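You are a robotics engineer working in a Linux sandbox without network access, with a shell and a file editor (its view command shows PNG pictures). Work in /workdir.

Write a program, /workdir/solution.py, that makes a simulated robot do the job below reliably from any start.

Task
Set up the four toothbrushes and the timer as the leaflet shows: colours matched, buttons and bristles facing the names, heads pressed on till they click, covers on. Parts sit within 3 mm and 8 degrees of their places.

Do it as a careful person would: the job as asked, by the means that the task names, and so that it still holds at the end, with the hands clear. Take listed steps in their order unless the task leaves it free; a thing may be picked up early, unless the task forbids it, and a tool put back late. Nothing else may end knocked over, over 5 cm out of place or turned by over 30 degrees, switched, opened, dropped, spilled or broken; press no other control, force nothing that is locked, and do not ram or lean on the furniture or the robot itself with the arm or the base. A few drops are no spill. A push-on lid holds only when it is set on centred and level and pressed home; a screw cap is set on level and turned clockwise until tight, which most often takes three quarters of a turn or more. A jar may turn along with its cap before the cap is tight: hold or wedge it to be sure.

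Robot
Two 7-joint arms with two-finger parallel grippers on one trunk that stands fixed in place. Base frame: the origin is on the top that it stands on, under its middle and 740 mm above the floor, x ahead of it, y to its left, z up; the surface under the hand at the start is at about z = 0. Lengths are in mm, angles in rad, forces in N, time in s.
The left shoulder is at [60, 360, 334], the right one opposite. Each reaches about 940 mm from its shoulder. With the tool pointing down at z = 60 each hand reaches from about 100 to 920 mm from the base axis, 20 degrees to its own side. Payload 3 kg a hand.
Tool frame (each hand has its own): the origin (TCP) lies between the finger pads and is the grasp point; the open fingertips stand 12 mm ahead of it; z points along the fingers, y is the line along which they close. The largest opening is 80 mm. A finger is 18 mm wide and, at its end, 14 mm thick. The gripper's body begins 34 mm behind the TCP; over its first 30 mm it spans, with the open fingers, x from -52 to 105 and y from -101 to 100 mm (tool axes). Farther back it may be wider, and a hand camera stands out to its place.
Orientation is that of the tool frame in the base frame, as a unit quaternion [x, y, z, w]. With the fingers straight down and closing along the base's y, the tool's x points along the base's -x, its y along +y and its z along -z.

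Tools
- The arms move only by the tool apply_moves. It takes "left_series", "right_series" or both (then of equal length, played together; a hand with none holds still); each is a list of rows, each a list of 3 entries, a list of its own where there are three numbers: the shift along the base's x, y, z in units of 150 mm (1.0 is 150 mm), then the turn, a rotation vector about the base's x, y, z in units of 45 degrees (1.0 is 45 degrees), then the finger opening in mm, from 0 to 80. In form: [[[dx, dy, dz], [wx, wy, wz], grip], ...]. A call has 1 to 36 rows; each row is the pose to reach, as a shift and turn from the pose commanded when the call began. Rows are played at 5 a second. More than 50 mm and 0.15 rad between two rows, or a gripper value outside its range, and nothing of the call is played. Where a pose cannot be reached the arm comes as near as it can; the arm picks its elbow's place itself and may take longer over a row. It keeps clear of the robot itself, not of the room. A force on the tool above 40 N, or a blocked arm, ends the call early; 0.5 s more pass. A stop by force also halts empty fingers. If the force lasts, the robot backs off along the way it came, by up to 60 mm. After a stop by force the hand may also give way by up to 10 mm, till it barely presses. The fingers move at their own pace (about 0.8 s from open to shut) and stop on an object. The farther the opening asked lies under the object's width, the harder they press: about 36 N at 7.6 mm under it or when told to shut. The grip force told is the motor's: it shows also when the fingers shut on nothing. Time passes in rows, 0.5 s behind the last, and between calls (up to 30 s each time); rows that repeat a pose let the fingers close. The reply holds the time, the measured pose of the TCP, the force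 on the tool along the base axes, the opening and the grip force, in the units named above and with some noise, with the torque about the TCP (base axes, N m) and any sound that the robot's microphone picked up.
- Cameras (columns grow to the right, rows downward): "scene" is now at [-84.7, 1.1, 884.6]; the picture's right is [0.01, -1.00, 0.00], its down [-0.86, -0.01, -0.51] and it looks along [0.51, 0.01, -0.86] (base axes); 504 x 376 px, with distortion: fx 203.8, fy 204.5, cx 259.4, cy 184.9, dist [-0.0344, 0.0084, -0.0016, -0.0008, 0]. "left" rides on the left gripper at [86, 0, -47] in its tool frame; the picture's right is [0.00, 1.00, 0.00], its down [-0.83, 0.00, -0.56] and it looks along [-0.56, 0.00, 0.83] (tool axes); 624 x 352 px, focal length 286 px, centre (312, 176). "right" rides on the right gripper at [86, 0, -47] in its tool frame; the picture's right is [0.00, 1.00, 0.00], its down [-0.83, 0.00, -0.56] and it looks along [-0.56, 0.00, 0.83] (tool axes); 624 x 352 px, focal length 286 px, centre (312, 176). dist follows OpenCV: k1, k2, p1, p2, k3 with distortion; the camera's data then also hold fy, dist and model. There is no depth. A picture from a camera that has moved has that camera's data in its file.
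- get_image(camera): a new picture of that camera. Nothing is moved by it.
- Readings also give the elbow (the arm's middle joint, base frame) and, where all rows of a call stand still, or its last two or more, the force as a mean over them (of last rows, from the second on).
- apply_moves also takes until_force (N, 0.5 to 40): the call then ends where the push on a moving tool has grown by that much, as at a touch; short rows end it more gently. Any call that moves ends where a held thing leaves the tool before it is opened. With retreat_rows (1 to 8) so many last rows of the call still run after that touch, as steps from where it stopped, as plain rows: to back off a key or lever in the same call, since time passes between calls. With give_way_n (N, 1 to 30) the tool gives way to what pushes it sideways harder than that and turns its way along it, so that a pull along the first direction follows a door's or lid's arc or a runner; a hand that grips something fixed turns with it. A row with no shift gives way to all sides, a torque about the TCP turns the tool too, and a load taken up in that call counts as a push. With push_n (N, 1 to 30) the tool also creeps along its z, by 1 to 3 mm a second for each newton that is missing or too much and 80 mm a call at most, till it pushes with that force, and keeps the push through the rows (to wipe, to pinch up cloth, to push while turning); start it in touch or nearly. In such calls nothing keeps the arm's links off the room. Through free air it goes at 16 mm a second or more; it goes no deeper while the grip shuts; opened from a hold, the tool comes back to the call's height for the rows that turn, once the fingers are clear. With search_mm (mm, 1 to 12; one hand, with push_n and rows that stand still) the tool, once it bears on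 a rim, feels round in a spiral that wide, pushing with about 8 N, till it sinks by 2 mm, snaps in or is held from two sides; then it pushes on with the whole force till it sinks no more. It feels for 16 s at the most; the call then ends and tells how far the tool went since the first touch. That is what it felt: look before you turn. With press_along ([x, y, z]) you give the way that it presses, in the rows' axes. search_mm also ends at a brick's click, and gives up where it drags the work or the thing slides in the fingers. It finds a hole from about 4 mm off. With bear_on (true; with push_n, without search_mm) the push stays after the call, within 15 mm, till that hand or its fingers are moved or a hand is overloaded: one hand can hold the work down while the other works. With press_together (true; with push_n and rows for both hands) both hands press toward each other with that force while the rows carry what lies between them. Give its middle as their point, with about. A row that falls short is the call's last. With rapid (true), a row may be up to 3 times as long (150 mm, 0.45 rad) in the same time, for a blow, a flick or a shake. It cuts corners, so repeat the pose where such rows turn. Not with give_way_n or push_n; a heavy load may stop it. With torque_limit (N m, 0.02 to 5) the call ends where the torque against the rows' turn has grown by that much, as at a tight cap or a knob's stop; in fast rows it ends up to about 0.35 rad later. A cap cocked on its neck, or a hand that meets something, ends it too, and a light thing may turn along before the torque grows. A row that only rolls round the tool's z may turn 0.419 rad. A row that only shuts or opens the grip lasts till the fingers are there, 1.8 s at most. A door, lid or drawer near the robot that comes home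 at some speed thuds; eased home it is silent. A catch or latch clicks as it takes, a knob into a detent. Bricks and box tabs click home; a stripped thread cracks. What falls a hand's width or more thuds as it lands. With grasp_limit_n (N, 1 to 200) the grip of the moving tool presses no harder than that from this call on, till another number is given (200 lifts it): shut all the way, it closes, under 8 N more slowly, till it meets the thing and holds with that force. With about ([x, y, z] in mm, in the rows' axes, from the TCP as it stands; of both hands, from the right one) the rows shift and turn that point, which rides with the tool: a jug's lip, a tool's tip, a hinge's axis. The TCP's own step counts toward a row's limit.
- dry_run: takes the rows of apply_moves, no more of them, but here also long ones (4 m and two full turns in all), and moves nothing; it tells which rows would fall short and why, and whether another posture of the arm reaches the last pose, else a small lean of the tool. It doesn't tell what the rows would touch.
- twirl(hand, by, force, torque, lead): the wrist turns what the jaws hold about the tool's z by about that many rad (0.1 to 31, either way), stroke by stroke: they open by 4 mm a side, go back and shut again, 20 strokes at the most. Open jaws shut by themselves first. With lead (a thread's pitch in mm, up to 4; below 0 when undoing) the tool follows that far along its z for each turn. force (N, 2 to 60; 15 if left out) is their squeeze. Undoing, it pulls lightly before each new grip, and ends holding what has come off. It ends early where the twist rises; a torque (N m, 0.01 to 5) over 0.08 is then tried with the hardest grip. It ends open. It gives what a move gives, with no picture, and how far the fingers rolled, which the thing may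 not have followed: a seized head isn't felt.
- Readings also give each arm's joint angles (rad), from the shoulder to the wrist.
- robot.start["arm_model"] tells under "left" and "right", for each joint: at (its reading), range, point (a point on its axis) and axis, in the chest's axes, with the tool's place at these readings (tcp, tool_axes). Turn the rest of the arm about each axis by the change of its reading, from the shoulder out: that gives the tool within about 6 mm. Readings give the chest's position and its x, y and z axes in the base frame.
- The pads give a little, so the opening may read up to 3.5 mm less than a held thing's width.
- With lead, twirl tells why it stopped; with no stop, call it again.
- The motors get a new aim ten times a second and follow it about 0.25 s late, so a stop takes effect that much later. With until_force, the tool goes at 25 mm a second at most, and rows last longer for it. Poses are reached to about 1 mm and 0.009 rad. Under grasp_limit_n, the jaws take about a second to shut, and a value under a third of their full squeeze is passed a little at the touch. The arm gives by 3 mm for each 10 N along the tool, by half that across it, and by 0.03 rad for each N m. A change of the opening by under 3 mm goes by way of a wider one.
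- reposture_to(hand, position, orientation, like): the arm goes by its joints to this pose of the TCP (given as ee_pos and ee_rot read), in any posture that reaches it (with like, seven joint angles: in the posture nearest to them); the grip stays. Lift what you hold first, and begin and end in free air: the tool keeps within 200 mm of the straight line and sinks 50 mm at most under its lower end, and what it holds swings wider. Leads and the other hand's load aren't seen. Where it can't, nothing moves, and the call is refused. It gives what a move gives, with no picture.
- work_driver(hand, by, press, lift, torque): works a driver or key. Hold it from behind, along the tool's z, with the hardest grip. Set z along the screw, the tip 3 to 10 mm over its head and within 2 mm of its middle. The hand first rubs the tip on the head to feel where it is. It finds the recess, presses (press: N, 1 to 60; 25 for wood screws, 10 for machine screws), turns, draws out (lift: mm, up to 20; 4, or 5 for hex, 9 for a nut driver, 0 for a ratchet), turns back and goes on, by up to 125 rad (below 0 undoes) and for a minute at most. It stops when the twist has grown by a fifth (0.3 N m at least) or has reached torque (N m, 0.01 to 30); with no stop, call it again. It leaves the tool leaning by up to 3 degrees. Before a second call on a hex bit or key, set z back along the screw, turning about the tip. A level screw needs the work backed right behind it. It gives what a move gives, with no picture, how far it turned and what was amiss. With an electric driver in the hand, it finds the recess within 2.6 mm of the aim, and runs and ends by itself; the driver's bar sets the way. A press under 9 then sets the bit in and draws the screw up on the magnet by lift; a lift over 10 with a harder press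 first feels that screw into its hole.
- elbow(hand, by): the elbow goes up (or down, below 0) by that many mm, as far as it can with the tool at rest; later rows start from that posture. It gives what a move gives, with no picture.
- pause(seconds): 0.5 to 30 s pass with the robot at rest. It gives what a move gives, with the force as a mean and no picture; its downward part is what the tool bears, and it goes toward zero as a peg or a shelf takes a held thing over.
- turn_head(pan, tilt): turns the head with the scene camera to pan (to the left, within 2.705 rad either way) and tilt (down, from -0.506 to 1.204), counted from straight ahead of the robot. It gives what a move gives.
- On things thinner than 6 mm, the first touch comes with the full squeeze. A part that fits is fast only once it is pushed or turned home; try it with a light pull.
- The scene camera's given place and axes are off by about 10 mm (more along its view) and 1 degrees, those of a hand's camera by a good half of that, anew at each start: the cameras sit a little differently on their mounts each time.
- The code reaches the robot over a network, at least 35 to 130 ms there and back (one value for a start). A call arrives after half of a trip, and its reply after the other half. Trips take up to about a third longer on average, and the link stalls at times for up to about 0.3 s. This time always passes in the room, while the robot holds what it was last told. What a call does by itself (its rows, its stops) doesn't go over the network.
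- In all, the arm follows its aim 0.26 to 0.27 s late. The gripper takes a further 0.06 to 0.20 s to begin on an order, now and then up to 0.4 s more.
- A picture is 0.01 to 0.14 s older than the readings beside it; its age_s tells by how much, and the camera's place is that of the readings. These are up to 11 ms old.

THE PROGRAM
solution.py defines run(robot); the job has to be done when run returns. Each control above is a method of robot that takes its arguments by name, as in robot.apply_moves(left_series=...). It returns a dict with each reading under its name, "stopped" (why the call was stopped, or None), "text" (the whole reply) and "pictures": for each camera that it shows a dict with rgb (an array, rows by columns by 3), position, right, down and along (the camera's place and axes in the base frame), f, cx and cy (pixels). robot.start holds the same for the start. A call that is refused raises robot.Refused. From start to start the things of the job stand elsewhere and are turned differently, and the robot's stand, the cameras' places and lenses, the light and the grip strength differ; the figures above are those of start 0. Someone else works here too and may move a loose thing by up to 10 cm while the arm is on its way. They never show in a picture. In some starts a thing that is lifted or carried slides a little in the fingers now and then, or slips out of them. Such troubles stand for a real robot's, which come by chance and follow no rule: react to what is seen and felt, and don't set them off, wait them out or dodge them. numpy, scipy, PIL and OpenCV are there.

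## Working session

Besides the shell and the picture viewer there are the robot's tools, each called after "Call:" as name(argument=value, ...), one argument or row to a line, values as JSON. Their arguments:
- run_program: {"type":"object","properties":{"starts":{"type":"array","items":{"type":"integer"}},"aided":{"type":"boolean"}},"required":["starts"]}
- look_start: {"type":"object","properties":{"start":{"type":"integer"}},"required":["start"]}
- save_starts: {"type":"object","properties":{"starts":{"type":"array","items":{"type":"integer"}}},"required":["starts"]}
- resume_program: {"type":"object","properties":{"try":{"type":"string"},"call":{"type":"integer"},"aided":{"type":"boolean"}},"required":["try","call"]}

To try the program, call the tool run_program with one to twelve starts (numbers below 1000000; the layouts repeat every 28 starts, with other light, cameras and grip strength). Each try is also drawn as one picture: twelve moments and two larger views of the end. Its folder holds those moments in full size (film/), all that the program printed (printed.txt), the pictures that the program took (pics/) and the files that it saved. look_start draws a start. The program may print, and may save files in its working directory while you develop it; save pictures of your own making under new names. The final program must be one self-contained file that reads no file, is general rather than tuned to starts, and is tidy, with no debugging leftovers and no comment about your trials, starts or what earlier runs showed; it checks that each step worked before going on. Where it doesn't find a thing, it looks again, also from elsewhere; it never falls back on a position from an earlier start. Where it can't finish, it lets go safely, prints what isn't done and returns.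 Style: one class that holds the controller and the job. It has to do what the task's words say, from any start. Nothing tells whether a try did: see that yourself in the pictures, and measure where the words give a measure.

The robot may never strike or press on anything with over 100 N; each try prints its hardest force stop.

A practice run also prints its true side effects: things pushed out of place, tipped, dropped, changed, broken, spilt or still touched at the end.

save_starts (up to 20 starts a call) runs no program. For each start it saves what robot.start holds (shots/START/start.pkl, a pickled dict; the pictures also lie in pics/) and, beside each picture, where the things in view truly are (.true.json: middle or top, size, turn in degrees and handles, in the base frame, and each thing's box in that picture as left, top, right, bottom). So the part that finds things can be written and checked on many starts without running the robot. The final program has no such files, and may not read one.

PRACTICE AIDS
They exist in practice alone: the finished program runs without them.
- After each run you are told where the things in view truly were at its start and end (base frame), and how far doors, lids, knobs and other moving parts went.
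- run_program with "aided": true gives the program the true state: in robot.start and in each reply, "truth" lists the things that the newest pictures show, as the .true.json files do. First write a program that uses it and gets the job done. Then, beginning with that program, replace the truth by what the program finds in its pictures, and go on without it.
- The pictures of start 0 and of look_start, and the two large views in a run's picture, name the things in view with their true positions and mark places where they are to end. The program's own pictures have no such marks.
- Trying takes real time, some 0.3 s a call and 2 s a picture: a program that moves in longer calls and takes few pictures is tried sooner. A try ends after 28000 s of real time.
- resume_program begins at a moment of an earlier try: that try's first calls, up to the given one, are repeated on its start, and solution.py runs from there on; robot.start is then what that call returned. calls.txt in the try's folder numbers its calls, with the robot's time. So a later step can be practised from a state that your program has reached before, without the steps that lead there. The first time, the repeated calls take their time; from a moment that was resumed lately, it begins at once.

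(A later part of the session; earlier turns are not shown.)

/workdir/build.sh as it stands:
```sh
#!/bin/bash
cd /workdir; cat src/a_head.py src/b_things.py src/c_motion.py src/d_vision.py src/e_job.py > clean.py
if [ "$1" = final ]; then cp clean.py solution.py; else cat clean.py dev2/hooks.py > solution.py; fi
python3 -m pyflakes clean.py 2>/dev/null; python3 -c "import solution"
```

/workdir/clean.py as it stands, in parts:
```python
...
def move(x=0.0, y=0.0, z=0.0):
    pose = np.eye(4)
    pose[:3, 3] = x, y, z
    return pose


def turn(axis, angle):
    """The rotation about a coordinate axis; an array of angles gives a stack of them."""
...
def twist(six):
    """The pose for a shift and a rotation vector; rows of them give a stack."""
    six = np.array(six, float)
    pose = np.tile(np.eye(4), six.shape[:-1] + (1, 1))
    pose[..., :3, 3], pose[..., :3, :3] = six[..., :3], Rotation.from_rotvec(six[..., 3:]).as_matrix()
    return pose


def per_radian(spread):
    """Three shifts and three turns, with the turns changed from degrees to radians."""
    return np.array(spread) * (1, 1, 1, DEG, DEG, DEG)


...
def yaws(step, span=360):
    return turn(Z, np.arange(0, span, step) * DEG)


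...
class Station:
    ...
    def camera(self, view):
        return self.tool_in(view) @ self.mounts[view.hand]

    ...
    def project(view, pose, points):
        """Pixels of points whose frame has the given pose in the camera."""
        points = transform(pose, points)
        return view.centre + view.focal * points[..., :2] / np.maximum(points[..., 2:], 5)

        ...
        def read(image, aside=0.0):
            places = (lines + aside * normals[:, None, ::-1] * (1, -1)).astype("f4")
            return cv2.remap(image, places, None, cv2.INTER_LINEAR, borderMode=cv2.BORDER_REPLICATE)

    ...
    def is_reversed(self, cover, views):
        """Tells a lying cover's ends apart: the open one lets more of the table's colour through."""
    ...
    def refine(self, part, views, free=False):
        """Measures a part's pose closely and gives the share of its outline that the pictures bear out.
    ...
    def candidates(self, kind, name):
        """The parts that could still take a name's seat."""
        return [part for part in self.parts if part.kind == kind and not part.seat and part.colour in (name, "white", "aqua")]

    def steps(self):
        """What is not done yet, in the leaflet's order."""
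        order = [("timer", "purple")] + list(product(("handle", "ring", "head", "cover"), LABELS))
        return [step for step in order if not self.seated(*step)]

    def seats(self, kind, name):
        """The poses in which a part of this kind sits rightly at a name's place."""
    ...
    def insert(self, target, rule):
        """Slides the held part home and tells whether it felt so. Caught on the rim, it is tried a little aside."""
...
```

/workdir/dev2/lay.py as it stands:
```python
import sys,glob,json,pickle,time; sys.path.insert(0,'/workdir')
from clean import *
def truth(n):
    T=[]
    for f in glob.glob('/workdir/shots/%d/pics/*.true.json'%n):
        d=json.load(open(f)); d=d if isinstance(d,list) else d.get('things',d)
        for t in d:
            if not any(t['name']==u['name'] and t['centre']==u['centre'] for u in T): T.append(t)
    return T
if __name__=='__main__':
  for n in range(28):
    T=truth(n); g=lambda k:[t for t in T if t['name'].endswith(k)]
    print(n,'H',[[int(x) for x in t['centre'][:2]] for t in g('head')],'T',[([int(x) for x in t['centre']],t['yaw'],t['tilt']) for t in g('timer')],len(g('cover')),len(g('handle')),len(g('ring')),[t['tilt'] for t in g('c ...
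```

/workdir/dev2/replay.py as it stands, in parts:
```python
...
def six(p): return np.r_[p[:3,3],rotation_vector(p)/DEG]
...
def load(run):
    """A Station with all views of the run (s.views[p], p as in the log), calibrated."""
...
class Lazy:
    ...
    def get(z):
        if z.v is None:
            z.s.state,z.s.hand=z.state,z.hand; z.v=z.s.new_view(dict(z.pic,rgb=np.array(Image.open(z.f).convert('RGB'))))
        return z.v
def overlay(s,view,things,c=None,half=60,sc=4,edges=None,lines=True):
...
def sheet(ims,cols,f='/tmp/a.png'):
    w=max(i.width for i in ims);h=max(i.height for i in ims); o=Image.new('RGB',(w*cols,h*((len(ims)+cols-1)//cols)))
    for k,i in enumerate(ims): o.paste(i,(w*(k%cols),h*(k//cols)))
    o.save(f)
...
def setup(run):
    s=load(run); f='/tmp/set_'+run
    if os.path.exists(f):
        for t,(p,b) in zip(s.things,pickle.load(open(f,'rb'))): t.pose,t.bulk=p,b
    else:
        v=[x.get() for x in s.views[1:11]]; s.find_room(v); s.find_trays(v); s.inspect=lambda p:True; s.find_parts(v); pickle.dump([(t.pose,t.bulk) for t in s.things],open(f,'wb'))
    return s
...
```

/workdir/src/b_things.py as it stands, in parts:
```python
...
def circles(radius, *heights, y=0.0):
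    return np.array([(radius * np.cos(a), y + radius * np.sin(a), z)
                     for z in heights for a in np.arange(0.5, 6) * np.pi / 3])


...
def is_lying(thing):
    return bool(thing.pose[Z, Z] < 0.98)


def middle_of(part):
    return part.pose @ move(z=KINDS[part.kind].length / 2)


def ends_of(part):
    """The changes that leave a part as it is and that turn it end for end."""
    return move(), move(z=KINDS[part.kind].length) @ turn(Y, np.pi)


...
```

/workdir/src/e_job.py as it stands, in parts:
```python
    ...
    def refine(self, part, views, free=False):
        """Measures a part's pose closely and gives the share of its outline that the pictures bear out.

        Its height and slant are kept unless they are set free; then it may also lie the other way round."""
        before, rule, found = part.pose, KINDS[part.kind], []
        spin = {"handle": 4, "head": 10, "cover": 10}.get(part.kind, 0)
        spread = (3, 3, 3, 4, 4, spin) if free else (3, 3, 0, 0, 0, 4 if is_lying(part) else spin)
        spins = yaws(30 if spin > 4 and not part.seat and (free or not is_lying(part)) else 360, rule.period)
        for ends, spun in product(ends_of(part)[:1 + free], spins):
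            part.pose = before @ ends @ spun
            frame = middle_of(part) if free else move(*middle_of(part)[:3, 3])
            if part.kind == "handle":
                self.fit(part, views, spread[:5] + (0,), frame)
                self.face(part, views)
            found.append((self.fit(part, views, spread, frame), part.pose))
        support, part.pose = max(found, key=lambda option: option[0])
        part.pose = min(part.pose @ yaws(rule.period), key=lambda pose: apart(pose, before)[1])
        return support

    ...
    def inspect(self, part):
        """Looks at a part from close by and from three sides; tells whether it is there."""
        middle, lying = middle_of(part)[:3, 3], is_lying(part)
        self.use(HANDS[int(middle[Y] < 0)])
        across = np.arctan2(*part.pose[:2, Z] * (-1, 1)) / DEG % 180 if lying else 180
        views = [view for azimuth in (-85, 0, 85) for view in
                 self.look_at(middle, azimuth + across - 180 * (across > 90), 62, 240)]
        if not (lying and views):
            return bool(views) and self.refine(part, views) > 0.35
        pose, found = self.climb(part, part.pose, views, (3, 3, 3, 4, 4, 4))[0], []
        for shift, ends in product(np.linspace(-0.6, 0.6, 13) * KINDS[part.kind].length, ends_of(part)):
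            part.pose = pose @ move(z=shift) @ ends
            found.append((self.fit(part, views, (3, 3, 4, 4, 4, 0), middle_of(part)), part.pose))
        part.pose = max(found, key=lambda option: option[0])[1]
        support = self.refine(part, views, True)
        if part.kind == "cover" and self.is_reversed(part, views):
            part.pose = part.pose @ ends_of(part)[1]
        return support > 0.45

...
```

```bash
cd /workdir/dev2; cat > /tmp/t.py <<'E'
import sys; sys.path.insert(0,'/workdir/dev2')
from replay import *
s=setup('023_start1029'); p=173
v=[x.get() for x in s.views[p-9:p+1]]; close=[x.get() for x in s.views[p+1:p+4]]
for t in s.parts: t.pose=None
for kind,name in s.steps()[:13]:
    part=s.candidates(kind,name)[0]; part.pose,part.seat=s.seats(kind,name)[0],name
part=s.parts[-1]
n=0
for proof,guesses in s.guesses(part,v):
    for pose,score in guesses:
        part.pose=pose; r=s.refine(part,v,is_lying(part)); print(six(pose),'%.2f %.2f'%(score,r),six(part.pose))
    n+=1
    if n>5: break
E
timeout 500 python3 /tmp/t.py; sed -n 245,262p /workdir/runs/023_start1029/log.txt | cut -c1-200
```

```text
[288.4  172.46   0.     0.     0.     0.  ] 0.78 0.45 [288.62 173.37   0.     0.     0.   -13.64]
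[276.14 181.52  12.56  71.89  60.75  56.77] 0.75 0.30 [310.47 172.05  11.45 -10.71 -92.98 -13.54]
[ 654.94 -315.4     0.      0.      0.      0.  ] 0.32 0.21 [ 659.89 -310.68    0.      0.      0.      1.01]
[ 668.14 -346.49   12.21   16.47 -124.07 -114.99] 0.27 0.22 [ 660.45 -317.5     9.2    63.47  -84.    100.84]
[388.38   4.73   0.     0.     0.     0.  ] 0.29 0.13 [388.1    0.91   0.     0.     0.    85.37]
[388.45 -19.52  10.68  -0.33 125.45 125.32] 0.27 0.16 [387.71   8.88  11.5   87.4   22.51 -23.35]
[ 700.36 -345.17    0.      0.      0.      0.  ] 0.18 0.11 [ 697.22 -345.8     0.      0.      0.    -34.43]
[ 696.55 -363.71    7.82   64.16   76.4    71.97] 0.20 0.17 [ 694.88 -369.58   13.42   24.72   88.61   34.81]
[283.63  -2.17  30.     0.     0.     0.  ] 0.23 0.11 [289.49  -1.76  30.     0.     0.   -11.42]
[ 739.56 -440.86    8.58   81.72  -37.98  -32.64] 0.17 0.13 [ 714.41 -465.82   10.47 -100.03  -14.12  -82.51]
[523.34 271.4    0.     0.     0.     0.  ] 0.31 0.11 [526.41 263.01   0.     0.     0.    -0.16]
[218.6  -62.2   10.08  74.35 -65.87 -64.98] 0.15 0.10 [221.24 -63.24  11.22  96.33 -54.06 -83.71]
  #908 slip .1, 334.0] | chest axes: [[1.0, 0.0, 0.0], [0.0, 1.0, 0.0], [0.0, 0.0, 1.0]] | head pan, tilt: [0.021, 1.101] | stopped (right hand): the held thing left the tool; the commanded pose is no
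!! advance a part slipped out of the fingers
  #956 p158 refine cover:aqua T sup 0.13 [338.0 -23.8 180.4 0.0 0.0 -43.5] moved 3.7 
  #956 p158 refine cover:aqua T sup 0.57 [287.0 169.6 0.0 0.0 0.0 -14.4] moved 3.2 
  find cover:aqua True [287.0 169.6 0.0 0.0 0.0 -14.4] 0.73
STEP cover orange #956 t=1186
  plan ('right', 'orange', np.float64(4.8), '[0.0 0.0 24.0 0.0 -15.0 0.0]') cover 0.2s
  #968 p159 refine cover:aqua T sup 0.26 [288.5 168.0 0.0 0.0 0.0 -5.6] moved 2.2 
!! advance the cover is not where it was seen
  #1018 p173 refine cover:aqua T sup 0.12 [337.9 -23.4 180.5 0.0 0.0 -44.5] moved 4.1 
  #1018 p173 refine cover:aqua T sup 0.43 [286.9 168.4 0.0 0.0 0.0 -13.8] moved 4.2 
  #1018 p173 refine cover:aqua T sup 0.72 [292.1 186.8 9.8 88.4 -15.6 -7.2] moved 4.4 
  find cover:aqua False [292.1 186.8 9.8 88.4 -15.6 -7.2] 0.76
  #1027 p176 refine cover:aqua T sup 0.78 [291.9 186.9 8.8 88.4 -11.9 -12.0] moved 4.6 
STEP cover orange #1027 t=1303
!! advance the cover cannot be reached
STEP cover orange #1062 t=1358
!! advance the cover cannot be reached
```

```bash
cd /workdir; python3 - <<'E'
p='src/e_job.py'; s=open(p).read()
old=s[s.index("        spins = yaws(30 if spin > 4"):s.index("            frame = middle_of(part) if free")]
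new='''        spins = yaws(30 if spin > 4 and not part.seat and (free or not is_lying(part)) else 360, rule.period)
        trials = [before @ ends @ spun for ends, spun in product(ends_of(part)[:1 + free], spins)]
        if free and part.kind == "cover":
            trials = [move(*middle_of(part)[:3, 3]) @ yaw @ turn(X, np.pi / 2) @ spun @ move(z=-rule.length / 2)
                      for yaw, spun in product(yaws(15, 180), yaws(90, 180))]
        for part.pose in trials:
'''
s=s.replace(old,new); open(p,'w').write(s)
E
./build.sh; timeout 500 python3 /tmp/t.py | head -4; cd dev2; (timeout 260 python3 refind.py 0  > /tmp/q0.txt 2>&1 & timeout 260 python3 refind.py 2 > /tmp/q1.txt 2>&1; wait); cat /tmp/q0.txt /tmp/q1.txt | cut -c1-200
```

```text
[288.4  172.46   0.     0.     0.     0.  ] 0.78 0.45 [288.62 173.37   0.     0.     0.   -13.64]
[276.14 181.52  12.56  71.89  60.75  56.77] 0.75 0.72 [284.1  158.15   9.66  14.4  116.73 118.53]
[ 654.82 -315.36    0.      0.      0.      0.  ] 0.32 0.21 [ 659.96 -310.74    0.      0.      0.      1.89]
[ 668.44 -346.34   13.05   16.55 -120.77 -114.52] 0.28 0.23 [ 662.36 -316.8    10.94   90.12   -1.73    0.76]
024_start2018 83 cover missing [('handle', 'orange'), ('head', 'white'), ('cover', 'aqua'), ('cover', 'aqua')]
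  find False (array([ 296.13, -221.04,    9.33,   79.44,   54.03,   54.  ]), array([ 0.16,  0.66, -1.  ]))
  inspect True [ 324.2  -231.66    9.36   59.41  -83.35  -84.82] err [ 0.12  0.52 -0.59] axis [-0.94  0.35  0.  ] sup 0.65 27s
023_start1029 173 cover missing [('timer', 'purple'), ('handle', 'blue'), ('handle', 'pink'), ('handle', 'green'), ('handle', 'orange'), ('ring', 'blue'), ('ring', 'pink'), ('ring', 'green'), ('ring',
  find False (array([284.31, 158.09,   9.88,  13.56, 118.1 , 117.97]), array([-0.71,  0.55,  0.94]))
  inspect True [291.83 187.06   9.48  89.62 -11.91 -11.82] err [-1.08  0.58  0.43] axis [-0.26 -0.97 -0.  ] sup 0.79 23s
```

```bash
cd /workdir/dev2; cat > /tmp/t.py <<'E'
import sys; sys.path.insert(0,'/workdir/dev2')
from replay import *
ims=[]
for run,p,pose in (('024_start2018',83,[324.2,-231.66,9.36,59.41,-83.35,-84.82]),('024_start2021',104,[420.6,22.0,9.0,-84.0,-3.0,2.7]),('023_start1029',173,[291.83,187.06,9.48,89.62,-11.91,-11.82])):
    s=load(run); close=[x.get() for x in s.views[p+1:p+4]]; c=s.parts[-1]; c.pose=twist(per_radian(pose))
    print(run,s.is_reversed(c,close))
    for v in close:
        out=[]
        for h in (0,30):
            px=s.project(v,inv(s.camera(v))@c.pose,circles(3,h)).astype('f4'); out.append(cv2.remap(v.tone,px[None],None,cv2.INTER_LINEAR)[0,:,:2].mean(0).round(3))
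        print('   cam in cover',(inv(c.pose)@s.camera(v))[:3,3].round(),*out)
        im=overlay(s,v,[c],half=30,sc=5,lines=False); d=ImageDraw.Draw(im)
        cc=s.project(v,inv(s.camera(v))@c.pose,np.array([[0,0,15],[0,0,0.]])); q=150-(cc[1]-np.floor(cc[0]))*5; d.ellipse([*(q-2),*(q+2)],fill=(255,0,0)); ims.append(im)
sheet(ims,3)
E
python3 /tmp/t.py
```

```text
024_start2018 False
   cam in cover [-150.  308.  105.] [-0.06 -0.  ] [0.04 0.08]
   cam in cover [ 22. 225.  76.] [-0.07 -0.02] [0.04 0.05]
   cam in cover [ 59. 226.  -1.] [0.06 0.1 ] [-0.03  0.02]
024_start2021 False
   cam in cover [ -15. -197.  146.] [-0.08 -0.01] [0.02 0.05]
   cam in cover [-105. -212.    3.] [-0.09  0.43] [-0.01  0.03]
   cam in cover [ -57. -218.  -57.] [0.02 0.07] [-0.04  0.04]
023_start1029 False
   cam in cover [-43. 338. -74.] [0.   0.05] [-0.06  0.01]
   cam in cover [-75. 270.  37.] [-0.02  0.03] [0.08 0.12]
   cam in cover [ 18. 311. 179.] [-0.06 -0.  ] [-0.03  0.05]
```

View /tmp/a.png

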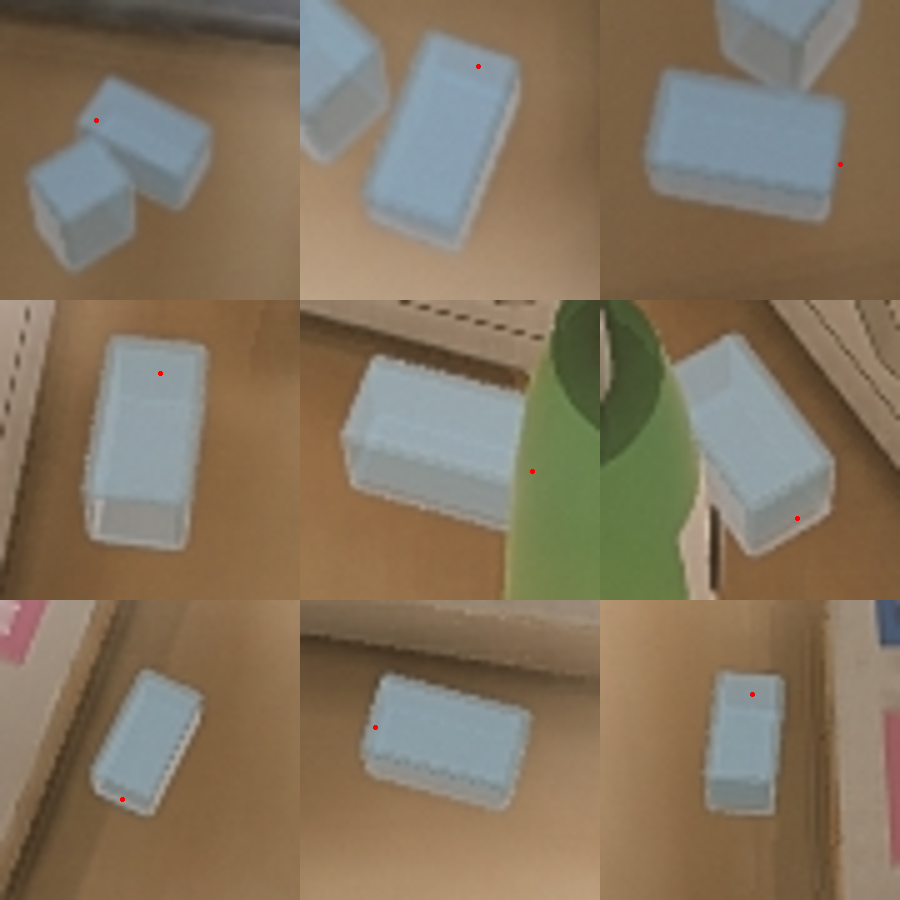

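```bash
cd /workdir; sed -i 's/self.look_at(middle, azimuth + across - 180 \* (across > 90), 62, 240)\]/self.look_at(middle, azimuth + across - 180 * (across > 90), 50 if lying else 62, 240)]/' src/e_job.py; ./build.sh; time ./pl 0 1 2 3 4 5 6 7 8 9 10 11 12 13
```

```text
1 col16> til21> tir18 168s
3 cor19 92s
5 col5> 95s
real	9m30.066s
user	16m46.731s
sys	0m50.773s
```

```bash
cd /workdir; time ./pl 14 15 16 17 18 19 20 21 22 23 24 25 26 27
```

```text
14 cor16 cor19> 100s
16 cor15 82s
18 col9> her4> 109s
20 col9> 97s
19 her23 92s
real	9m30.079s
user	17m30.177s
sys	0m54.056s
```

```bash
cd /workdir/dev2; export OMP_NUM_THREADS=1 OPENBLAS_NUM_THREADS=1; (timeout 500 python3 -m cProfile -s cumtime plans.py 9 2>&1 | head -32 | cut -c1-150) & (timeout 500 python3 plans.py 11 13 26 27 > /tmp/p1.txt 2>&1); wait; cat /tmp/p1.txt
```

```text
9 her4> her21 124s
         15093490 function calls (15066167 primitive calls) in 127.349 seconds

   Ordered by: cumulative time

   ncalls  tottime  percall  cumtime  percall filename:lineno(function)
    526/1    0.019    0.000  127.351  127.351 {built-in method builtins.exec}
        1    0.003    0.003  127.351  127.351 plans.py:1(<module>)
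       18    0.029    0.002  124.006    6.889 clean.py:1116(choose)
    37606    1.416    0.000  118.921    0.003 clean.py:540(stance)
    26762    4.958    0.000  110.468    0.004 clean.py:465(reach)
       30    0.040    0.001   91.438    3.048 clean.py:1090(plan_direct)
       32    0.149    0.005   91.343    2.854 clean.py:570(plan)
    22472    1.058    0.000   75.597    0.003 clean.py:551(leave)
    41718    6.999    0.000   42.816    0.001 clean.py:453(gaps)
    19869   18.312    0.001   40.347    0.002 clean.py:126(postures)
    41720    1.982    0.000   26.818    0.001 clean.py:75(distances)
   331805   11.168    0.000   23.474    0.000 clean.py:25(turn)
        1    0.031    0.031   21.503   21.503 clean.py:1095(plan_aside)
    30087    5.973    0.000   19.850    0.001 clean.py:115(link_poses)
    99345    0.438    0.000   12.887    0.000 clean.py:128(about)
    83440   12.572    0.000   12.572    0.000 clean.py:81(join)
   166880   11.511    0.000   11.511    0.000 clean.py:78(<genexpr>)
331900/321297    0.531    0.000   10.320    0.000 {built-in method builtins.all}
    27522    0.153    0.000    9.538    0.000 clean.py:1120(<genexpr>)
   331805    4.285    0.000    8.597    0.000 _shape_base_impl.py:1211(tile)
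    15263    0.494    0.000    6.373    0.000 clean.py:276(prisms_of)
   642173    4.600    0.000    6.346    0.000 _twodim_base_impl.py:176(eye)
    32840    0.671    0.000    6.082    0.000 clean.py:69(prism)
       72    0.014    0.000    4.879    0.068 __init__.py:1(<module>)
   299132    1.489    0.000    4.526    0.000 clean.py:19(move)
   101545    3.315    0.000    4.179    0.000 clean.py:65(transform)
11 her2> col15 97s
13 her3> col14 105s
```

Call:
run_program(
  starts=[3024,3025,3029,3033,3038,3042,3044,3039,3027,3043],
)

```text
start 3024: the program ran to its end; ended at 1153 s after 913 calls; force stops 0; side effects: none; picture: runs/025_start3024/film.png
truly, at the start (base frame, mm): stone toothbrush stand middle [284.0, 88.0, 15.0], turned 13.0 degrees; blue toothbrush handle middle [407.0, 321.0, 78.0], turned -89.0 degrees; blue marker ring middle [316.0, 376.0, 14.0], turned -89.0 degrees; bristle cover middle [431.0, -126.0, 15.0], turned -151.0 degrees; pink toothbrush handle middle [405.0, 433.0, 78.0], turned -89.0 degrees; pink marker ring middle [317.0, 264.0, 14.0], turned -89.0 degrees; bristle cover middle [404.0, -329.0, 19.0], turned 18.0 degrees; green toothbrush handle middle [407.0, 266.0, 78.0], turned -89.0 degrees; green marker ring middle [315.0, 432.0, 14.0], turned -89.0 degrees; bristle cover middle [449.0, -31.0, 15.0], turned 69.0 degrees; orange toothbrush handle middle [406.0, 377.0, 78.0], turned -89.0 degrees; orange marker ring middle [317.0, 320.0, 14.0], turned -89.0 degrees; bristle cover middle [286.0, -434.0, 15.0], turned 68.0 degrees; sand timer middle [435.0, -210.0, 51.0], turned -92.0 degrees; brush head middle [355.0, -201.0, 44.0], turned -90.0 degrees; brush head middle [355.0, -257.0, 44.0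], turned -90.0 degrees
truly, at the end (base frame, mm): stone toothbrush stand middle [284.0, 88.0, 15.0], turned 13.0 degrees; blue toothbrush handle middle [173.0, 72.0, 82.0], turned 14.0 degrees; blue marker ring middle [173.0, 71.0, 130.0], turned -166.0 degrees; bristle cover middle [174.0, 68.0, 201.0], turned -166.0 degrees; pink toothbrush handle middle [227.0, 85.0, 82.0], turned 14.0 degrees; pink marker ring middle [228.0, 85.0, 130.0], turned -122.0 degrees; bristle cover middle [228.0, 82.0, 201.0], turned 13.0 degrees; green toothbrush handle middle [336.0, 110.0, 82.0], turned 14.0 degrees; green marker ring middle [336.0, 111.0, 130.0], turned -152.0 degrees; bristle cover middle [338.0, 107.0, 201.0], turned 13.0 degrees; orange toothbrush handle middle [391.0, 124.0, 82.0], turned 14.0 degrees; orange marker ring middle [391.0, 124.0, 130.0], turned -122.0 degrees; bristle cover middle [392.0, 121.0, 201.0], turned 13.0 degrees; sand timer middle [282.0, 97.0, 55.0], turned -49.0 degrees; brush head middle [174.0, 70.0, 174.0], turned 14.0 degrees; brush head middle [228.0, 83.0, 174.0], turned 13.0 degrees
real 2001

start 3025: the program ran to its end; ended at 1386 s after 1003 calls; force stops 0; side effects: none; picture: runs/025_start3025/film.png
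truly, at the start (base frame, mm): stone toothbrush stand middle [232.0, -63.0, 15.0], turned -53.0 degrees; blue toothbrush handle middle [359.0, 209.0, 78.0], turned -87.0 degrees; blue marker ring middle [266.0, 260.0, 14.0], turned -87.0 degrees; bristle cover middle [279.0, -473.0, 19.0], turned 179.0 degrees; pink toothbrush handle middle [353.0, 321.0, 78.0], turned -87.0 degrees; pink marker ring middle [272.0, 149.0, 14.0], turned -87.0 degrees; bristle cover middle [393.0, -330.0, 19.0], turned -59.0 degrees; green toothbrush handle middle [362.0, 153.0, 78.0], turned -87.0 degrees; green marker ring middle [263.0, 316.0, 14.0], turned -87.0 degrees; orange toothbrush handle middle [356.0, 265.0, 78.0], turned -87.0 degrees; orange marker ring middle [269.0, 205.0, 14.0], turned -87.0 degrees; bristle cover middle [190.0, -281.0, 15.0], turned 67.0 degrees; sand timer middle [261.0, -324.0, 21.0], turned -116.0 degrees; brush head middle [321.0, -311.0, 44.0], turned -90.0 degrees; brush head middle [321.0, -367.0, 44.0], turned -90.0 degrees; brush head middle [322.0, -423.0, 44.0], turned -90.0 degrees
truly, at the end (base frame, mm): stone toothbrush stand middle [232.0, -63.0, 15.0], turned -53.0 degrees; blue toothbrush handle middle [173.0, 33.0, 82.0], turned -53.0 degrees; blue marker ring middle [174.0, 34.0, 130.0], turned -83.0 degrees; bristle cover middle [271.0, -104.0, 201.0], turned -53.0 degrees; pink toothbrush handle middle [207.0, -12.0, 82.0], turned -54.0 degrees; pink marker ring middle [206.0, -12.0, 130.0], turned -84.0 degrees; bristle cover middle [170.0, 32.0, 201.0], turned -53.0 degrees; green toothbrush handle middle [274.0, -102.0, 82.0], turned -53.0 degrees; green marker ring middle [273.0, -102.0, 130.0], turned -39.0 degrees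; bristle cover middle [305.0, -148.0, 201.0], turned 126.0 degrees; orange toothbrush handle middle [307.0, -146.0, 82.0], turned -53.0 degrees; orange marker ring middle [307.0, -146.0, 130.0], turned 22.0 degrees; bristle cover middle [205.0, -14.0, 201.0], turned 127.0 degrees; sand timer middle [239.0, -56.0, 55.0], turned 105.0 degrees; brush head middle [272.0, -103.0, 174.0], turned -53.0 degrees; brush head middle [306.0, -147.0, 174.0], turned -53.0 degrees
Trouble: a part slipped out of the fingers
real 2254

start 3029: the program ran to its end; ended at 1173 s after 906 calls; force stops 0; side effects: none; picture: runs/025_start3029/film.png
truly, at the start (base frame, mm): stone toothbrush stand middle [232.0, 42.0, 15.0], turned 44.0 degrees; blue toothbrush handle middle [348.0, 323.0, 78.0], turned -88.0 degrees; bristle cover middle [364.0, -445.0, 15.0], turned -128.0 degrees; pink toothbrush handle middle [345.0, 435.0, 78.0], turned -88.0 degrees; bristle cover middle [109.0, -137.0, 15.0], turned -172.0 degrees; green toothbrush handle middle [349.0, 267.0, 78.0], turned -88.0 degrees; bristle cover middle [266.0, -359.0, 19.0], turned -144.0 degrees; orange toothbrush handle middle [346.0, 379.0, 78.0], turned -88.0 degrees; bristle cover middle [181.0, -137.0, 15.0], turned -83.0 degrees; brush head middle [308.0, -200.0, 44.0], turned -90.0 degrees; brush head middle [309.0, -256.0, 44.0], turned -90.0 degrees; brush head middle [309.0, -312.0, 44.0], turned -90.0 degrees; brush head middle [309.0, -368.0, 44.0], turned -90.0 degrees; baby oil bottle flip lid middle [625.0, 595.0, 147.0], turned to -0.0 degrees (shut 0.0, open 150.0); cotton bud box middle [635.0, -415.0, 20.0], turned -96.0 degrees; baby oil bottle middle [625.0, 595.0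, 72.0], turned -82.0 degrees
truly, at the end (base frame, mm): stone toothbrush stand middle [232.0, 42.0, 15.0], turned 44.0 degrees; blue toothbrush handle middle [144.0, -29.0, 82.0], turned 44.0 degrees; blue marker ring middle [144.0, -30.0, 130.0], turned -16.0 degrees; bristle cover middle [187.0, 9.0, 201.0], turned -136.0 degrees; pink toothbrush handle middle [185.0, 11.0, 82.0], turned 45.0 degrees; pink marker ring middle [185.0, 10.0, 130.0], turned -90.0 degrees; bristle cover middle [147.0, -31.0, 201.0], turned -136.0 degrees; green toothbrush handle middle [265.0, 89.0, 82.0], turned 44.0 degrees; green marker ring middle [265.0, 89.0, 130.0], turned -120.0 degrees; bristle cover middle [306.0, 125.0, 201.0], turned -136.0 degrees; orange toothbrush handle middle [304.0, 128.0, 82.0], turned 43.0 degrees; orange marker ring middle [305.0, 127.0, 130.0], turned -123.0 degrees; bristle cover middle [267.0, 86.0, 201.0], turned -136.0 degrees; sand timer middle [225.0, 49.0, 55.0], turned -146.0 degrees; brush head middle [146.0, -31.0, 174.0], turned 44.0 degrees; brush head middle [186.0, 9.0, 174.0], turned 44.0 degrees
truly, parts that move: baby oil bottle flip lid turns from 0 (shut) to 150 (open) degrees: -0 at the start, -0 to -0 on the way, -0 at the end
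real 1989

start 3033: the program ran to its end; ended at 1235 s after 936 calls; force stops 0; side effects: none; picture: runs/025_start3033/film.png
truly, at the start (base frame, mm): stone toothbrush stand middle [215.0, -96.0, 15.0], turned -158.0 degrees; blue toothbrush handle middle [404.0, 209.0, 78.0], turned -88.0 degrees; bristle cover middle [399.0, -456.0, 19.0], turned 113.0 degrees; pink toothbrush handle middle [399.0, 321.0, 78.0], turned -88.0 degrees; bristle cover middle [410.0, -159.0, 15.0], turned -105.0 degrees; green toothbrush handle middle [406.0, 153.0, 78.0], turned -88.0 degrees; bristle cover middle [352.0, -590.0, 15.0], turned 120.0 degrees; orange toothbrush handle middle [401.0, 265.0, 78.0], turned -88.0 degrees; bristle cover middle [412.0, -303.0, 19.0], turned -136.0 degrees; sand timer middle [217.0, -226.0, 47.0], turned 97.0 degrees; brush head middle [355.0, -301.0, 44.0], turned -90.0 degrees; brush head middle [355.0, -357.0, 44.0], turned -90.0 degrees; brush head middle [355.0, -413.0, 44.0], turned -90.0 degrees; brush head middle [355.0, -469.0, 44.0], turned -90.0 degrees; toothbrush leaflet middle [612.0, -44.0, 133.0], turned -91.0 degrees; brush head tray middle [355.0, -385.0, 10.0], turned -90.0 degrees
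truly, at the end (base frame, mm): stone toothbrush stand middle [215.0, -96.0, 15.0], turned -158.0 degrees; blue toothbrush handle middle [323.0, -64.0, 82.0], turned -159.0 degrees; blue marker ring middle [323.0, -64.0, 130.0], turned 42.0 degrees; bristle cover middle [270.0, -81.0, 201.0], turned -158.0 degrees; pink toothbrush handle middle [271.0, -84.0, 82.0], turned -159.0 degrees; pink marker ring middle [271.0, -84.0, 130.0], turned -138.0 degrees; bristle cover middle [113.0, -144.0, 201.0], turned 21.0 degrees; green toothbrush handle middle [167.0, -125.0, 82.0], turned -159.0 degrees; green marker ring middle [167.0, -125.0, 130.0], turned -39.0 degrees; bristle cover middle [322.0, -61.0, 201.0], turned -159.0 degrees; orange toothbrush handle middle [114.0, -146.0, 82.0], turned -158.0 degrees; orange marker ring middle [115.0, -147.0, 130.0], turned -39.0 degrees; bristle cover middle [165.0, -122.0, 201.0], turned 22.0 degrees; sand timer middle [219.0, -105.0, 55.0], turned 119.0 degrees; brush head middle [270.0, -83.0, 174.0], turned -158.0 degrees; brush head middle [166.0, -123.0, 174.0], turned -159.0 degrees
truly, parts that move: baby oil bottle flip lid turns from 0 (shut) to 150 (open) degrees: -0 at the start, -0 to -0 on the way, -0 at the end
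real 2192

start 3038: the program ran to its end; ended at 1251 s after 949 calls; force stops 0; side effects: none; picture: runs/025_start3038/film.png
truly, at the start (base frame, mm): stone toothbrush stand middle [271.0, 32.0, 15.0], turned -167.0 degrees; blue toothbrush handle middle [409.0, 270.0, 78.0], turned -84.0 degrees; pink toothbrush handle middle [398.0, 381.0, 78.0], turned -84.0 degrees; bristle cover middle [494.0, -332.0, 15.0], turned -78.0 degrees; green toothbrush handle middle [414.0, 214.0, 78.0], turned -84.0 degrees; bristle cover middle [197.0, -374.0, 15.0], turned -18.0 degrees; orange toothbrush handle middle [404.0, 325.0, 78.0], turned -84.0 degrees; bristle cover middle [330.0, -185.0, 15.0], turned 111.0 degrees; sand timer middle [318.0, -253.0, 51.0], turned -90.0 degrees; brush head middle [355.0, -251.0, 44.0], turned -90.0 degrees; brush head middle [355.0, -307.0, 44.0], turned -90.0 degrees; brush head middle [355.0, -363.0, 44.0], turned -90.0 degrees; brush head middle [355.0, -419.0, 44.0], turned -90.0 degrees; toothbrush leaflet middle [609.0, -11.0, 133.0], turned -89.0 degrees; baby oil bottle flip lid middle [675.0, 545.0, 147.0], turned to -0.0 degrees (shut 0.0, open 150.0); face cream jar lid middle [685.0, 465.0, 42.0], turned -100.0 degrees
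truly, at the end (base frame, mm): stone toothbrush stand middle [271.0, 32.0, 15.0], turned -167.0 degrees; blue toothbrush handle middle [383.0, 49.0, 82.0], turned -167.0 degrees; blue marker ring middle [383.0, 49.0, 130.0], turned 179.0 degrees; bristle cover middle [219.0, 13.0, 201.0], turned -166.0 degrees; pink toothbrush handle middle [328.0, 36.0, 82.0], turned -167.0 degrees; pink marker ring middle [328.0, 36.0, 130.0], turned -91.0 degrees; bristle cover middle [382.0, 52.0, 201.0], turned 14.0 degrees; green toothbrush handle middle [219.0, 10.0, 82.0], turned -166.0 degrees; green marker ring middle [220.0, 10.0, 130.0], turned -166.0 degrees; bristle cover middle [164.0, 0.0, 201.0], turned 14.0 degrees; orange toothbrush handle middle [165.0, -3.0, 82.0], turned -166.0 degrees; orange marker ring middle [165.0, -4.0, 130.0], turned -168.0 degrees; bristle cover middle [328.0, 39.0, 201.0], turned -166.0 degrees; sand timer middle [274.0, 22.0, 55.0], turned -77.0 degrees; brush head middle [382.0, 51.0, 174.0], turned -166.0 degrees; brush head middle [328.0, 38.0, 174.0], turned -167.0 degrees
truly, parts that move: baby oil bottle flip lid turns from 0 (shut) to 150 (open) degrees: -0 at the start, -0 to -0 on the way, -0 at the end
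Trouble: a part slipped out of the fingers
real 2110

start 3042: the program ran to its end; ended at 1265 s after 945 calls; force stops 0; side effects: none; picture: runs/025_start3042/film.png
truly, at the start (base frame, mm): stone toothbrush stand middle [280.0, -173.0, 15.0], turned -179.0 degrees; blue toothbrush handle middle [391.0, 220.0, 78.0], turned -85.0 degrees; pink toothbrush handle middle [382.0, 331.0, 78.0], turned -85.0 degrees; bristle cover middle [209.0, -46.0, 15.0], turned -125.0 degrees; green toothbrush handle middle [395.0, 164.0, 78.0], turned -85.0 degrees; bristle cover middle [441.0, -478.0, 19.0], turned 6.0 degrees; orange toothbrush handle middle [386.0, 276.0, 78.0], turned -85.0 degrees; bristle cover middle [205.0, -259.0, 15.0], turned 43.0 degrees; sand timer middle [215.0, -316.0, 47.0], turned 130.0 degrees; brush head middle [355.0, -301.0, 44.0], turned -90.0 degrees; brush head middle [355.0, -357.0, 44.0], turned -90.0 degrees; brush head middle [355.0, -413.0, 44.0], turned -90.0 degrees; brush head middle [355.0, -469.0, 44.0], turned -90.0 degrees; toothbrush leaflet middle [627.0, -9.0, 133.0], turned -90.0 degrees; brush head tray middle [355.0, -385.0, 10.0], turned -90.0 degrees; cotton bud box middle [685.0, -515.0, 20.0], turned -96.0 degrees
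truly, at the end (base frame, mm): stone toothbrush stand middle [280.0, -173.0, 15.0], turned -179.0 degrees; blue toothbrush handle middle [392.0, -182.0, 82.0], turned -179.0 degrees; blue marker ring middle [393.0, -182.0, 130.0], turned -120.0 degrees; bristle cover middle [168.0, -181.0, 201.0], turned 0.0 degrees; pink toothbrush handle middle [336.0, -182.0, 82.0], turned -179.0 degrees; pink marker ring middle [336.0, -182.0, 130.0], turned 31.0 degrees; bristle cover middle [393.0, -178.0, 201.0], turned -180.0 degrees; green toothbrush handle middle [224.0, -184.0, 82.0], turned 179.0 degrees; green marker ring middle [224.0, -184.0, 130.0], turned 60.0 degrees; bristle cover middle [223.0, -181.0, 201.0], turned -179.0 degrees; orange toothbrush handle middle [168.0, -184.0, 82.0], turned -178.0 degrees; orange marker ring middle [168.0, -184.0, 130.0], turned 61.0 degrees; bristle cover middle [336.0, -179.0, 201.0], turned 1.0 degrees; sand timer middle [280.0, -182.0, 55.0], turned 176.0 degrees; brush head middle [336.0, -180.0, 174.0], turned -179.0 degrees; brush head middle [224.0, -182.0, 174.0], turned -179.0 degrees
truly, parts that move: baby oil bottle flip lid turns from 0 (shut) to 150 (open) degrees: -0 at the start, -0 to -0 on the way, -0 at the end
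real 2084

start 3044: the program ran to its end; ended at 1159 s after 911 calls; force stops 0; side effects: none; picture: runs/025_start3044/film.png
truly, at the start (base frame, mm): stone toothbrush stand middle [236.0, -69.0, 15.0], turned 134.0 degrees; blue toothbrush handle middle [410.0, 206.0, 78.0], turned -91.0 degrees; blue marker ring middle [322.0, 264.0, 14.0], turned -91.0 degrees; bristle cover middle [438.0, -51.0, 15.0], turned -31.0 degrees; pink toothbrush handle middle [413.0, 318.0, 78.0], turned -91.0 degrees; pink marker ring middle [319.0, 152.0, 14.0], turned -91.0 degrees; bristle cover middle [437.0, -567.0, 15.0], turned 178.0 degrees; green toothbrush handle middle [409.0, 150.0, 78.0], turned -91.0 degrees; green marker ring middle [323.0, 320.0, 14.0], turned -91.0 degrees; bristle cover middle [434.0, -283.0, 19.0], turned -111.0 degrees; orange toothbrush handle middle [412.0, 262.0, 78.0], turned -91.0 degrees; orange marker ring middle [320.0, 208.0, 14.0], turned -91.0 degrees; bristle cover middle [212.0, -289.0, 15.0], turned 121.0 degrees; sand timer middle [503.0, -360.0, 47.0], turned -62.0 degrees; brush head middle [355.0, -301.0, 44.0], turned -90.0 degrees; brush head middle [355.0, -357.0, 44.0], turned -90.0 degrees
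truly, at the end (base frame, mm): stone toothbrush stand middle [236.0, -69.0, 15.0], turned 134.0 degrees; blue toothbrush handle middle [307.0, -156.0, 82.0], turned 135.0 degrees; blue marker ring middle [307.0, -156.0, 130.0], turned 59.0 degrees; bristle cover middle [271.0, -113.0, 201.0], turned -46.0 degrees; pink toothbrush handle middle [268.0, -115.0, 82.0], turned 134.0 degrees; pink marker ring middle [268.0, -116.0, 130.0], turned -121.0 degrees; bristle cover middle [310.0, -154.0, 201.0], turned -46.0 degrees; green toothbrush handle middle [189.0, -35.0, 82.0], turned 134.0 degrees; green marker ring middle [189.0, -36.0, 130.0], turned -151.0 degrees; bristle cover middle [152.0, 7.0, 201.0], turned -45.0 degrees; orange toothbrush handle middle [150.0, 5.0, 82.0], turned 134.0 degrees; orange marker ring middle [150.0, 4.0, 130.0], turned -121.0 degrees; bristle cover middle [192.0, -32.0, 201.0], turned -46.0 degrees; sand timer middle [229.0, -76.0, 55.0], turned -3.0 degrees; brush head middle [308.0, -155.0, 174.0], turned 134.0 degrees; brush head middle [151.0, 6.0, 174.0], turned 134.0 degrees
real 2015

start 3039: the program ran to its end; ended at 1112 s after 888 calls; force stops 0; side effects: none; picture: runs/025_start3039/film.png
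truly, at the start (base frame, mm): stone toothbrush stand middle [221.0, -60.0, 15.0], turned -116.0 degrees; blue toothbrush handle middle [408.0, 211.0, 78.0], turned -93.0 degrees; blue marker ring middle [321.0, 272.0, 14.0], turned -93.0 degrees; pink toothbrush handle middle [414.0, 323.0, 78.0], turned -93.0 degrees; pink marker ring middle [315.0, 160.0, 14.0], turned -93.0 degrees; bristle cover middle [393.0, -101.0, 15.0], turned -175.0 degrees; green toothbrush handle middle [405.0, 155.0, 78.0], turned -93.0 degrees; green marker ring middle [324.0, 328.0, 14.0], turned -93.0 degrees; bristle cover middle [287.0, -371.0, 19.0], turned -133.0 degrees; orange toothbrush handle middle [411.0, 267.0, 78.0], turned -93.0 degrees; orange marker ring middle [318.0, 216.0, 14.0], turned -93.0 degrees; bristle cover middle [467.0, -368.0, 15.0], turned 109.0 degrees; sand timer middle [610.0, -348.0, 47.0], turned -46.0 degrees; brush head middle [354.0, -298.0, 44.0], turned -89.0 degrees; brush head middle [355.0, -354.0, 44.0], turned -89.0 degrees; brush head middle [355.0, -410.0, 44.0], turned -89.0 degrees
truly, at the end (base frame, mm): stone toothbrush stand middle [221.0, -60.0, 15.0], turned -116.0 degrees; blue toothbrush handle middle [279.0, 36.0, 82.0], turned -116.0 degrees; blue marker ring middle [279.0, 36.0, 130.0], turned -116.0 degrees; bristle cover middle [179.0, -163.0, 201.0], turned 64.0 degrees; pink toothbrush handle middle [255.0, -14.0, 82.0], turned -115.0 degrees; pink marker ring middle [255.0, -15.0, 130.0], turned -114.0 degrees; bristle cover middle [276.0, 38.0, 201.0], turned -115.0 degrees; green toothbrush handle middle [206.0, -115.0, 82.0], turned -116.0 degrees; green marker ring middle [206.0, -115.0, 130.0], turned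 -28.0 degrees; bristle cover middle [204.0, -113.0, 201.0], turned -116.0 degrees; orange toothbrush handle middle [181.0, -165.0, 82.0], turned -116.0 degrees; orange marker ring middle [181.0, -165.0, 130.0], turned 49.0 degrees; bristle cover middle [252.0, -12.0, 201.0], turned -116.0 degrees; sand timer middle [230.0, -64.0, 55.0], turned 93.0 degrees; brush head middle [278.0, 37.0, 174.0], turned -116.0 degrees; brush head middle [180.0, -164.0, 174.0], turned -116.0 degrees
real 1883

start 3027: the program ran to its end; ended at 1247 s after 936 calls; force stops 0; side effects: none; picture: runs/025_start3027/film.png
truly, at the start (base frame, mm): stone toothbrush stand middle [227.0, -48.0, 15.0], turned 47.0 degrees; blue toothbrush handle middle [402.0, 221.0, 78.0], turned -91.0 degrees; blue marker ring middle [313.0, 279.0, 14.0], turned -91.0 degrees; bristle cover middle [200.0, -371.0, 15.0], turned -127.0 degrees; pink toothbrush handle middle [404.0, 333.0, 78.0], turned -91.0 degrees; pink marker ring middle [311.0, 167.0, 14.0], turned -91.0 degrees; bristle cover middle [423.0, -93.0, 15.0], turned -63.0 degrees; green toothbrush handle middle [401.0, 165.0, 78.0], turned -91.0 degrees; green marker ring middle [314.0, 335.0, 14.0], turned -91.0 degrees; bristle cover middle [401.0, -467.0, 19.0], turned -50.0 degrees; orange toothbrush handle middle [403.0, 277.0, 78.0], turned -91.0 degrees; orange marker ring middle [312.0, 223.0, 14.0], turned -91.0 degrees; bristle cover middle [498.0, -356.0, 15.0], turned -31.0 degrees; sand timer middle [210.0, -451.0, 47.0], turned -130.0 degrees; brush head middle [355.0, -301.0, 44.0], turned -90.0 degrees; brush head middle [355.0, -357.0, 44.0], turned -90.0 degrees
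truly, at the end (base frame, mm): stone toothbrush stand middle [227.0, -48.0, 15.0], turned 47.0 degrees; blue toothbrush handle middle [143.0, -124.0, 82.0], turned 48.0 degrees; blue marker ring middle [143.0, -124.0, 130.0], turned -43.0 degrees; bristle cover middle [298.0, 40.0, 201.0], turned -133.0 degrees; pink toothbrush handle middle [181.0, -83.0, 82.0], turned 47.0 degrees; pink marker ring middle [181.0, -83.0, 130.0], turned 48.0 degrees; bristle cover middle [146.0, -126.0, 201.0], turned -133.0 degrees; green toothbrush handle middle [257.0, 0.0, 82.0], turned 47.0 degrees; green marker ring middle [257.0, 0.0, 130.0], turned -102.0 degrees; bristle cover middle [259.0, -2.0, 201.0], turned 48.0 degrees; orange toothbrush handle middle [295.0, 42.0, 82.0], turned 48.0 degrees; orange marker ring middle [295.0, 42.0, 130.0], turned -117.0 degrees; bristle cover middle [184.0, -84.0, 201.0], turned 47.0 degrees; sand timer middle [219.0, -41.0, 55.0], turned -83.0 degrees; brush head middle [145.0, -125.0, 174.0], turned 48.0 degrees; brush head middle [296.0, 40.0, 174.0], turned 47.0 degrees
Trouble: the cover is not where it was seen
real 2082

start 3043: the program ran to its end; ended at 1559 s after 1127 calls; force stops 0; side effects: none; picture: runs/025_start3043/film.png
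truly, at the start (base frame, mm): stone toothbrush stand middle [189.0, -60.0, 15.0], turned -118.0 degrees; blue toothbrush handle middle [409.0, 211.0, 78.0], turned -89.0 degrees; blue marker ring middle [318.0, 266.0, 14.0], turned -89.0 degrees; bristle cover middle [320.0, -542.0, 15.0], turned 3.0 degrees; pink toothbrush handle middle [407.0, 323.0, 78.0], turned -89.0 degrees; bristle cover middle [456.0, -167.0, 15.0], turned -18.0 degrees; green toothbrush handle middle [410.0, 155.0, 78.0], turned -89.0 degrees; green marker ring middle [317.0, 322.0, 14.0], turned -89.0 degrees; bristle cover middle [427.0, -438.0, 19.0], turned -70.0 degrees; orange toothbrush handle middle [408.0, 267.0, 78.0], turned -89.0 degrees; orange marker ring middle [319.0, 210.0, 14.0], turned -89.0 degrees; bristle cover middle [401.0, -57.0, 15.0], turned -90.0 degrees; sand timer middle [306.0, -285.0, 51.0], turned 160.0 degrees; brush head middle [355.0, -301.0, 44.0], turned -90.0 degrees; brush head middle [355.0, -357.0, 44.0], turned -90.0 degrees; brush head middle [355.0, -413.0, 44.0], turned -90.0 degrees
truly, at the end (base frame, mm): stone toothbrush stand middle [189.0, -60.0, 15.0], turned -118.0 degrees; blue toothbrush handle middle [251.0, 34.0, 82.0], turned -118.0 degrees; blue marker ring middle [251.0, 34.0, 130.0], turned -133.0 degrees; bristle cover middle [320.0, -542.0, 15.0], turned 3.0 degrees; pink toothbrush handle middle [225.0, -16.0, 82.0], turned -119.0 degrees; pink marker ring middle [225.0, -15.0, 130.0], turned -119.0 degrees; bristle cover middle [456.0, -167.0, 15.0], turned -18.0 degrees; green toothbrush handle middle [172.0, -114.0, 82.0], turned -118.0 degrees; green marker ring middle [171.0, -114.0, 130.0], turned -28.0 degrees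; bristle cover middle [427.0, -438.0, 19.0], turned -70.0 degrees; orange toothbrush handle middle [145.0, -163.0, 82.0], turned -118.0 degrees; orange marker ring middle [144.0, -163.0, 130.0], turned -58.0 degrees; bristle cover middle [401.0, -57.0, 15.0], turned -90.0 degrees; sand timer middle [198.0, -65.0, 55.0], turned 161.0 degrees; brush head middle [223.0, -15.0, 174.0], turned -119.0 degrees; brush head middle [170.0, -113.0, 174.0], turned -118.0 degrees
Trouble: the elbow did not get to its place
Trouble: the elbow did not get to its place
Trouble: the elbow did not get to its place
Trouble: the elbow did not get to its place
Trouble: the elbow did not get to its place
Trouble: the elbow did not get to its place
Trouble: the elbow did not get to its place
Trouble: the elbow did not get to its place
Trouble: the elbow did not get to its place
Trouble: the elbow did not get to its place
Trouble: the elbow did not get to its place
Trouble: the elbow did not get to its place
Not done: the head at the orange place
Not done: the cover at the blue place
Not done: the cover at the pink place
Not done: the cover at the green place
Not done: the cover at the orange place
real 2421
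```

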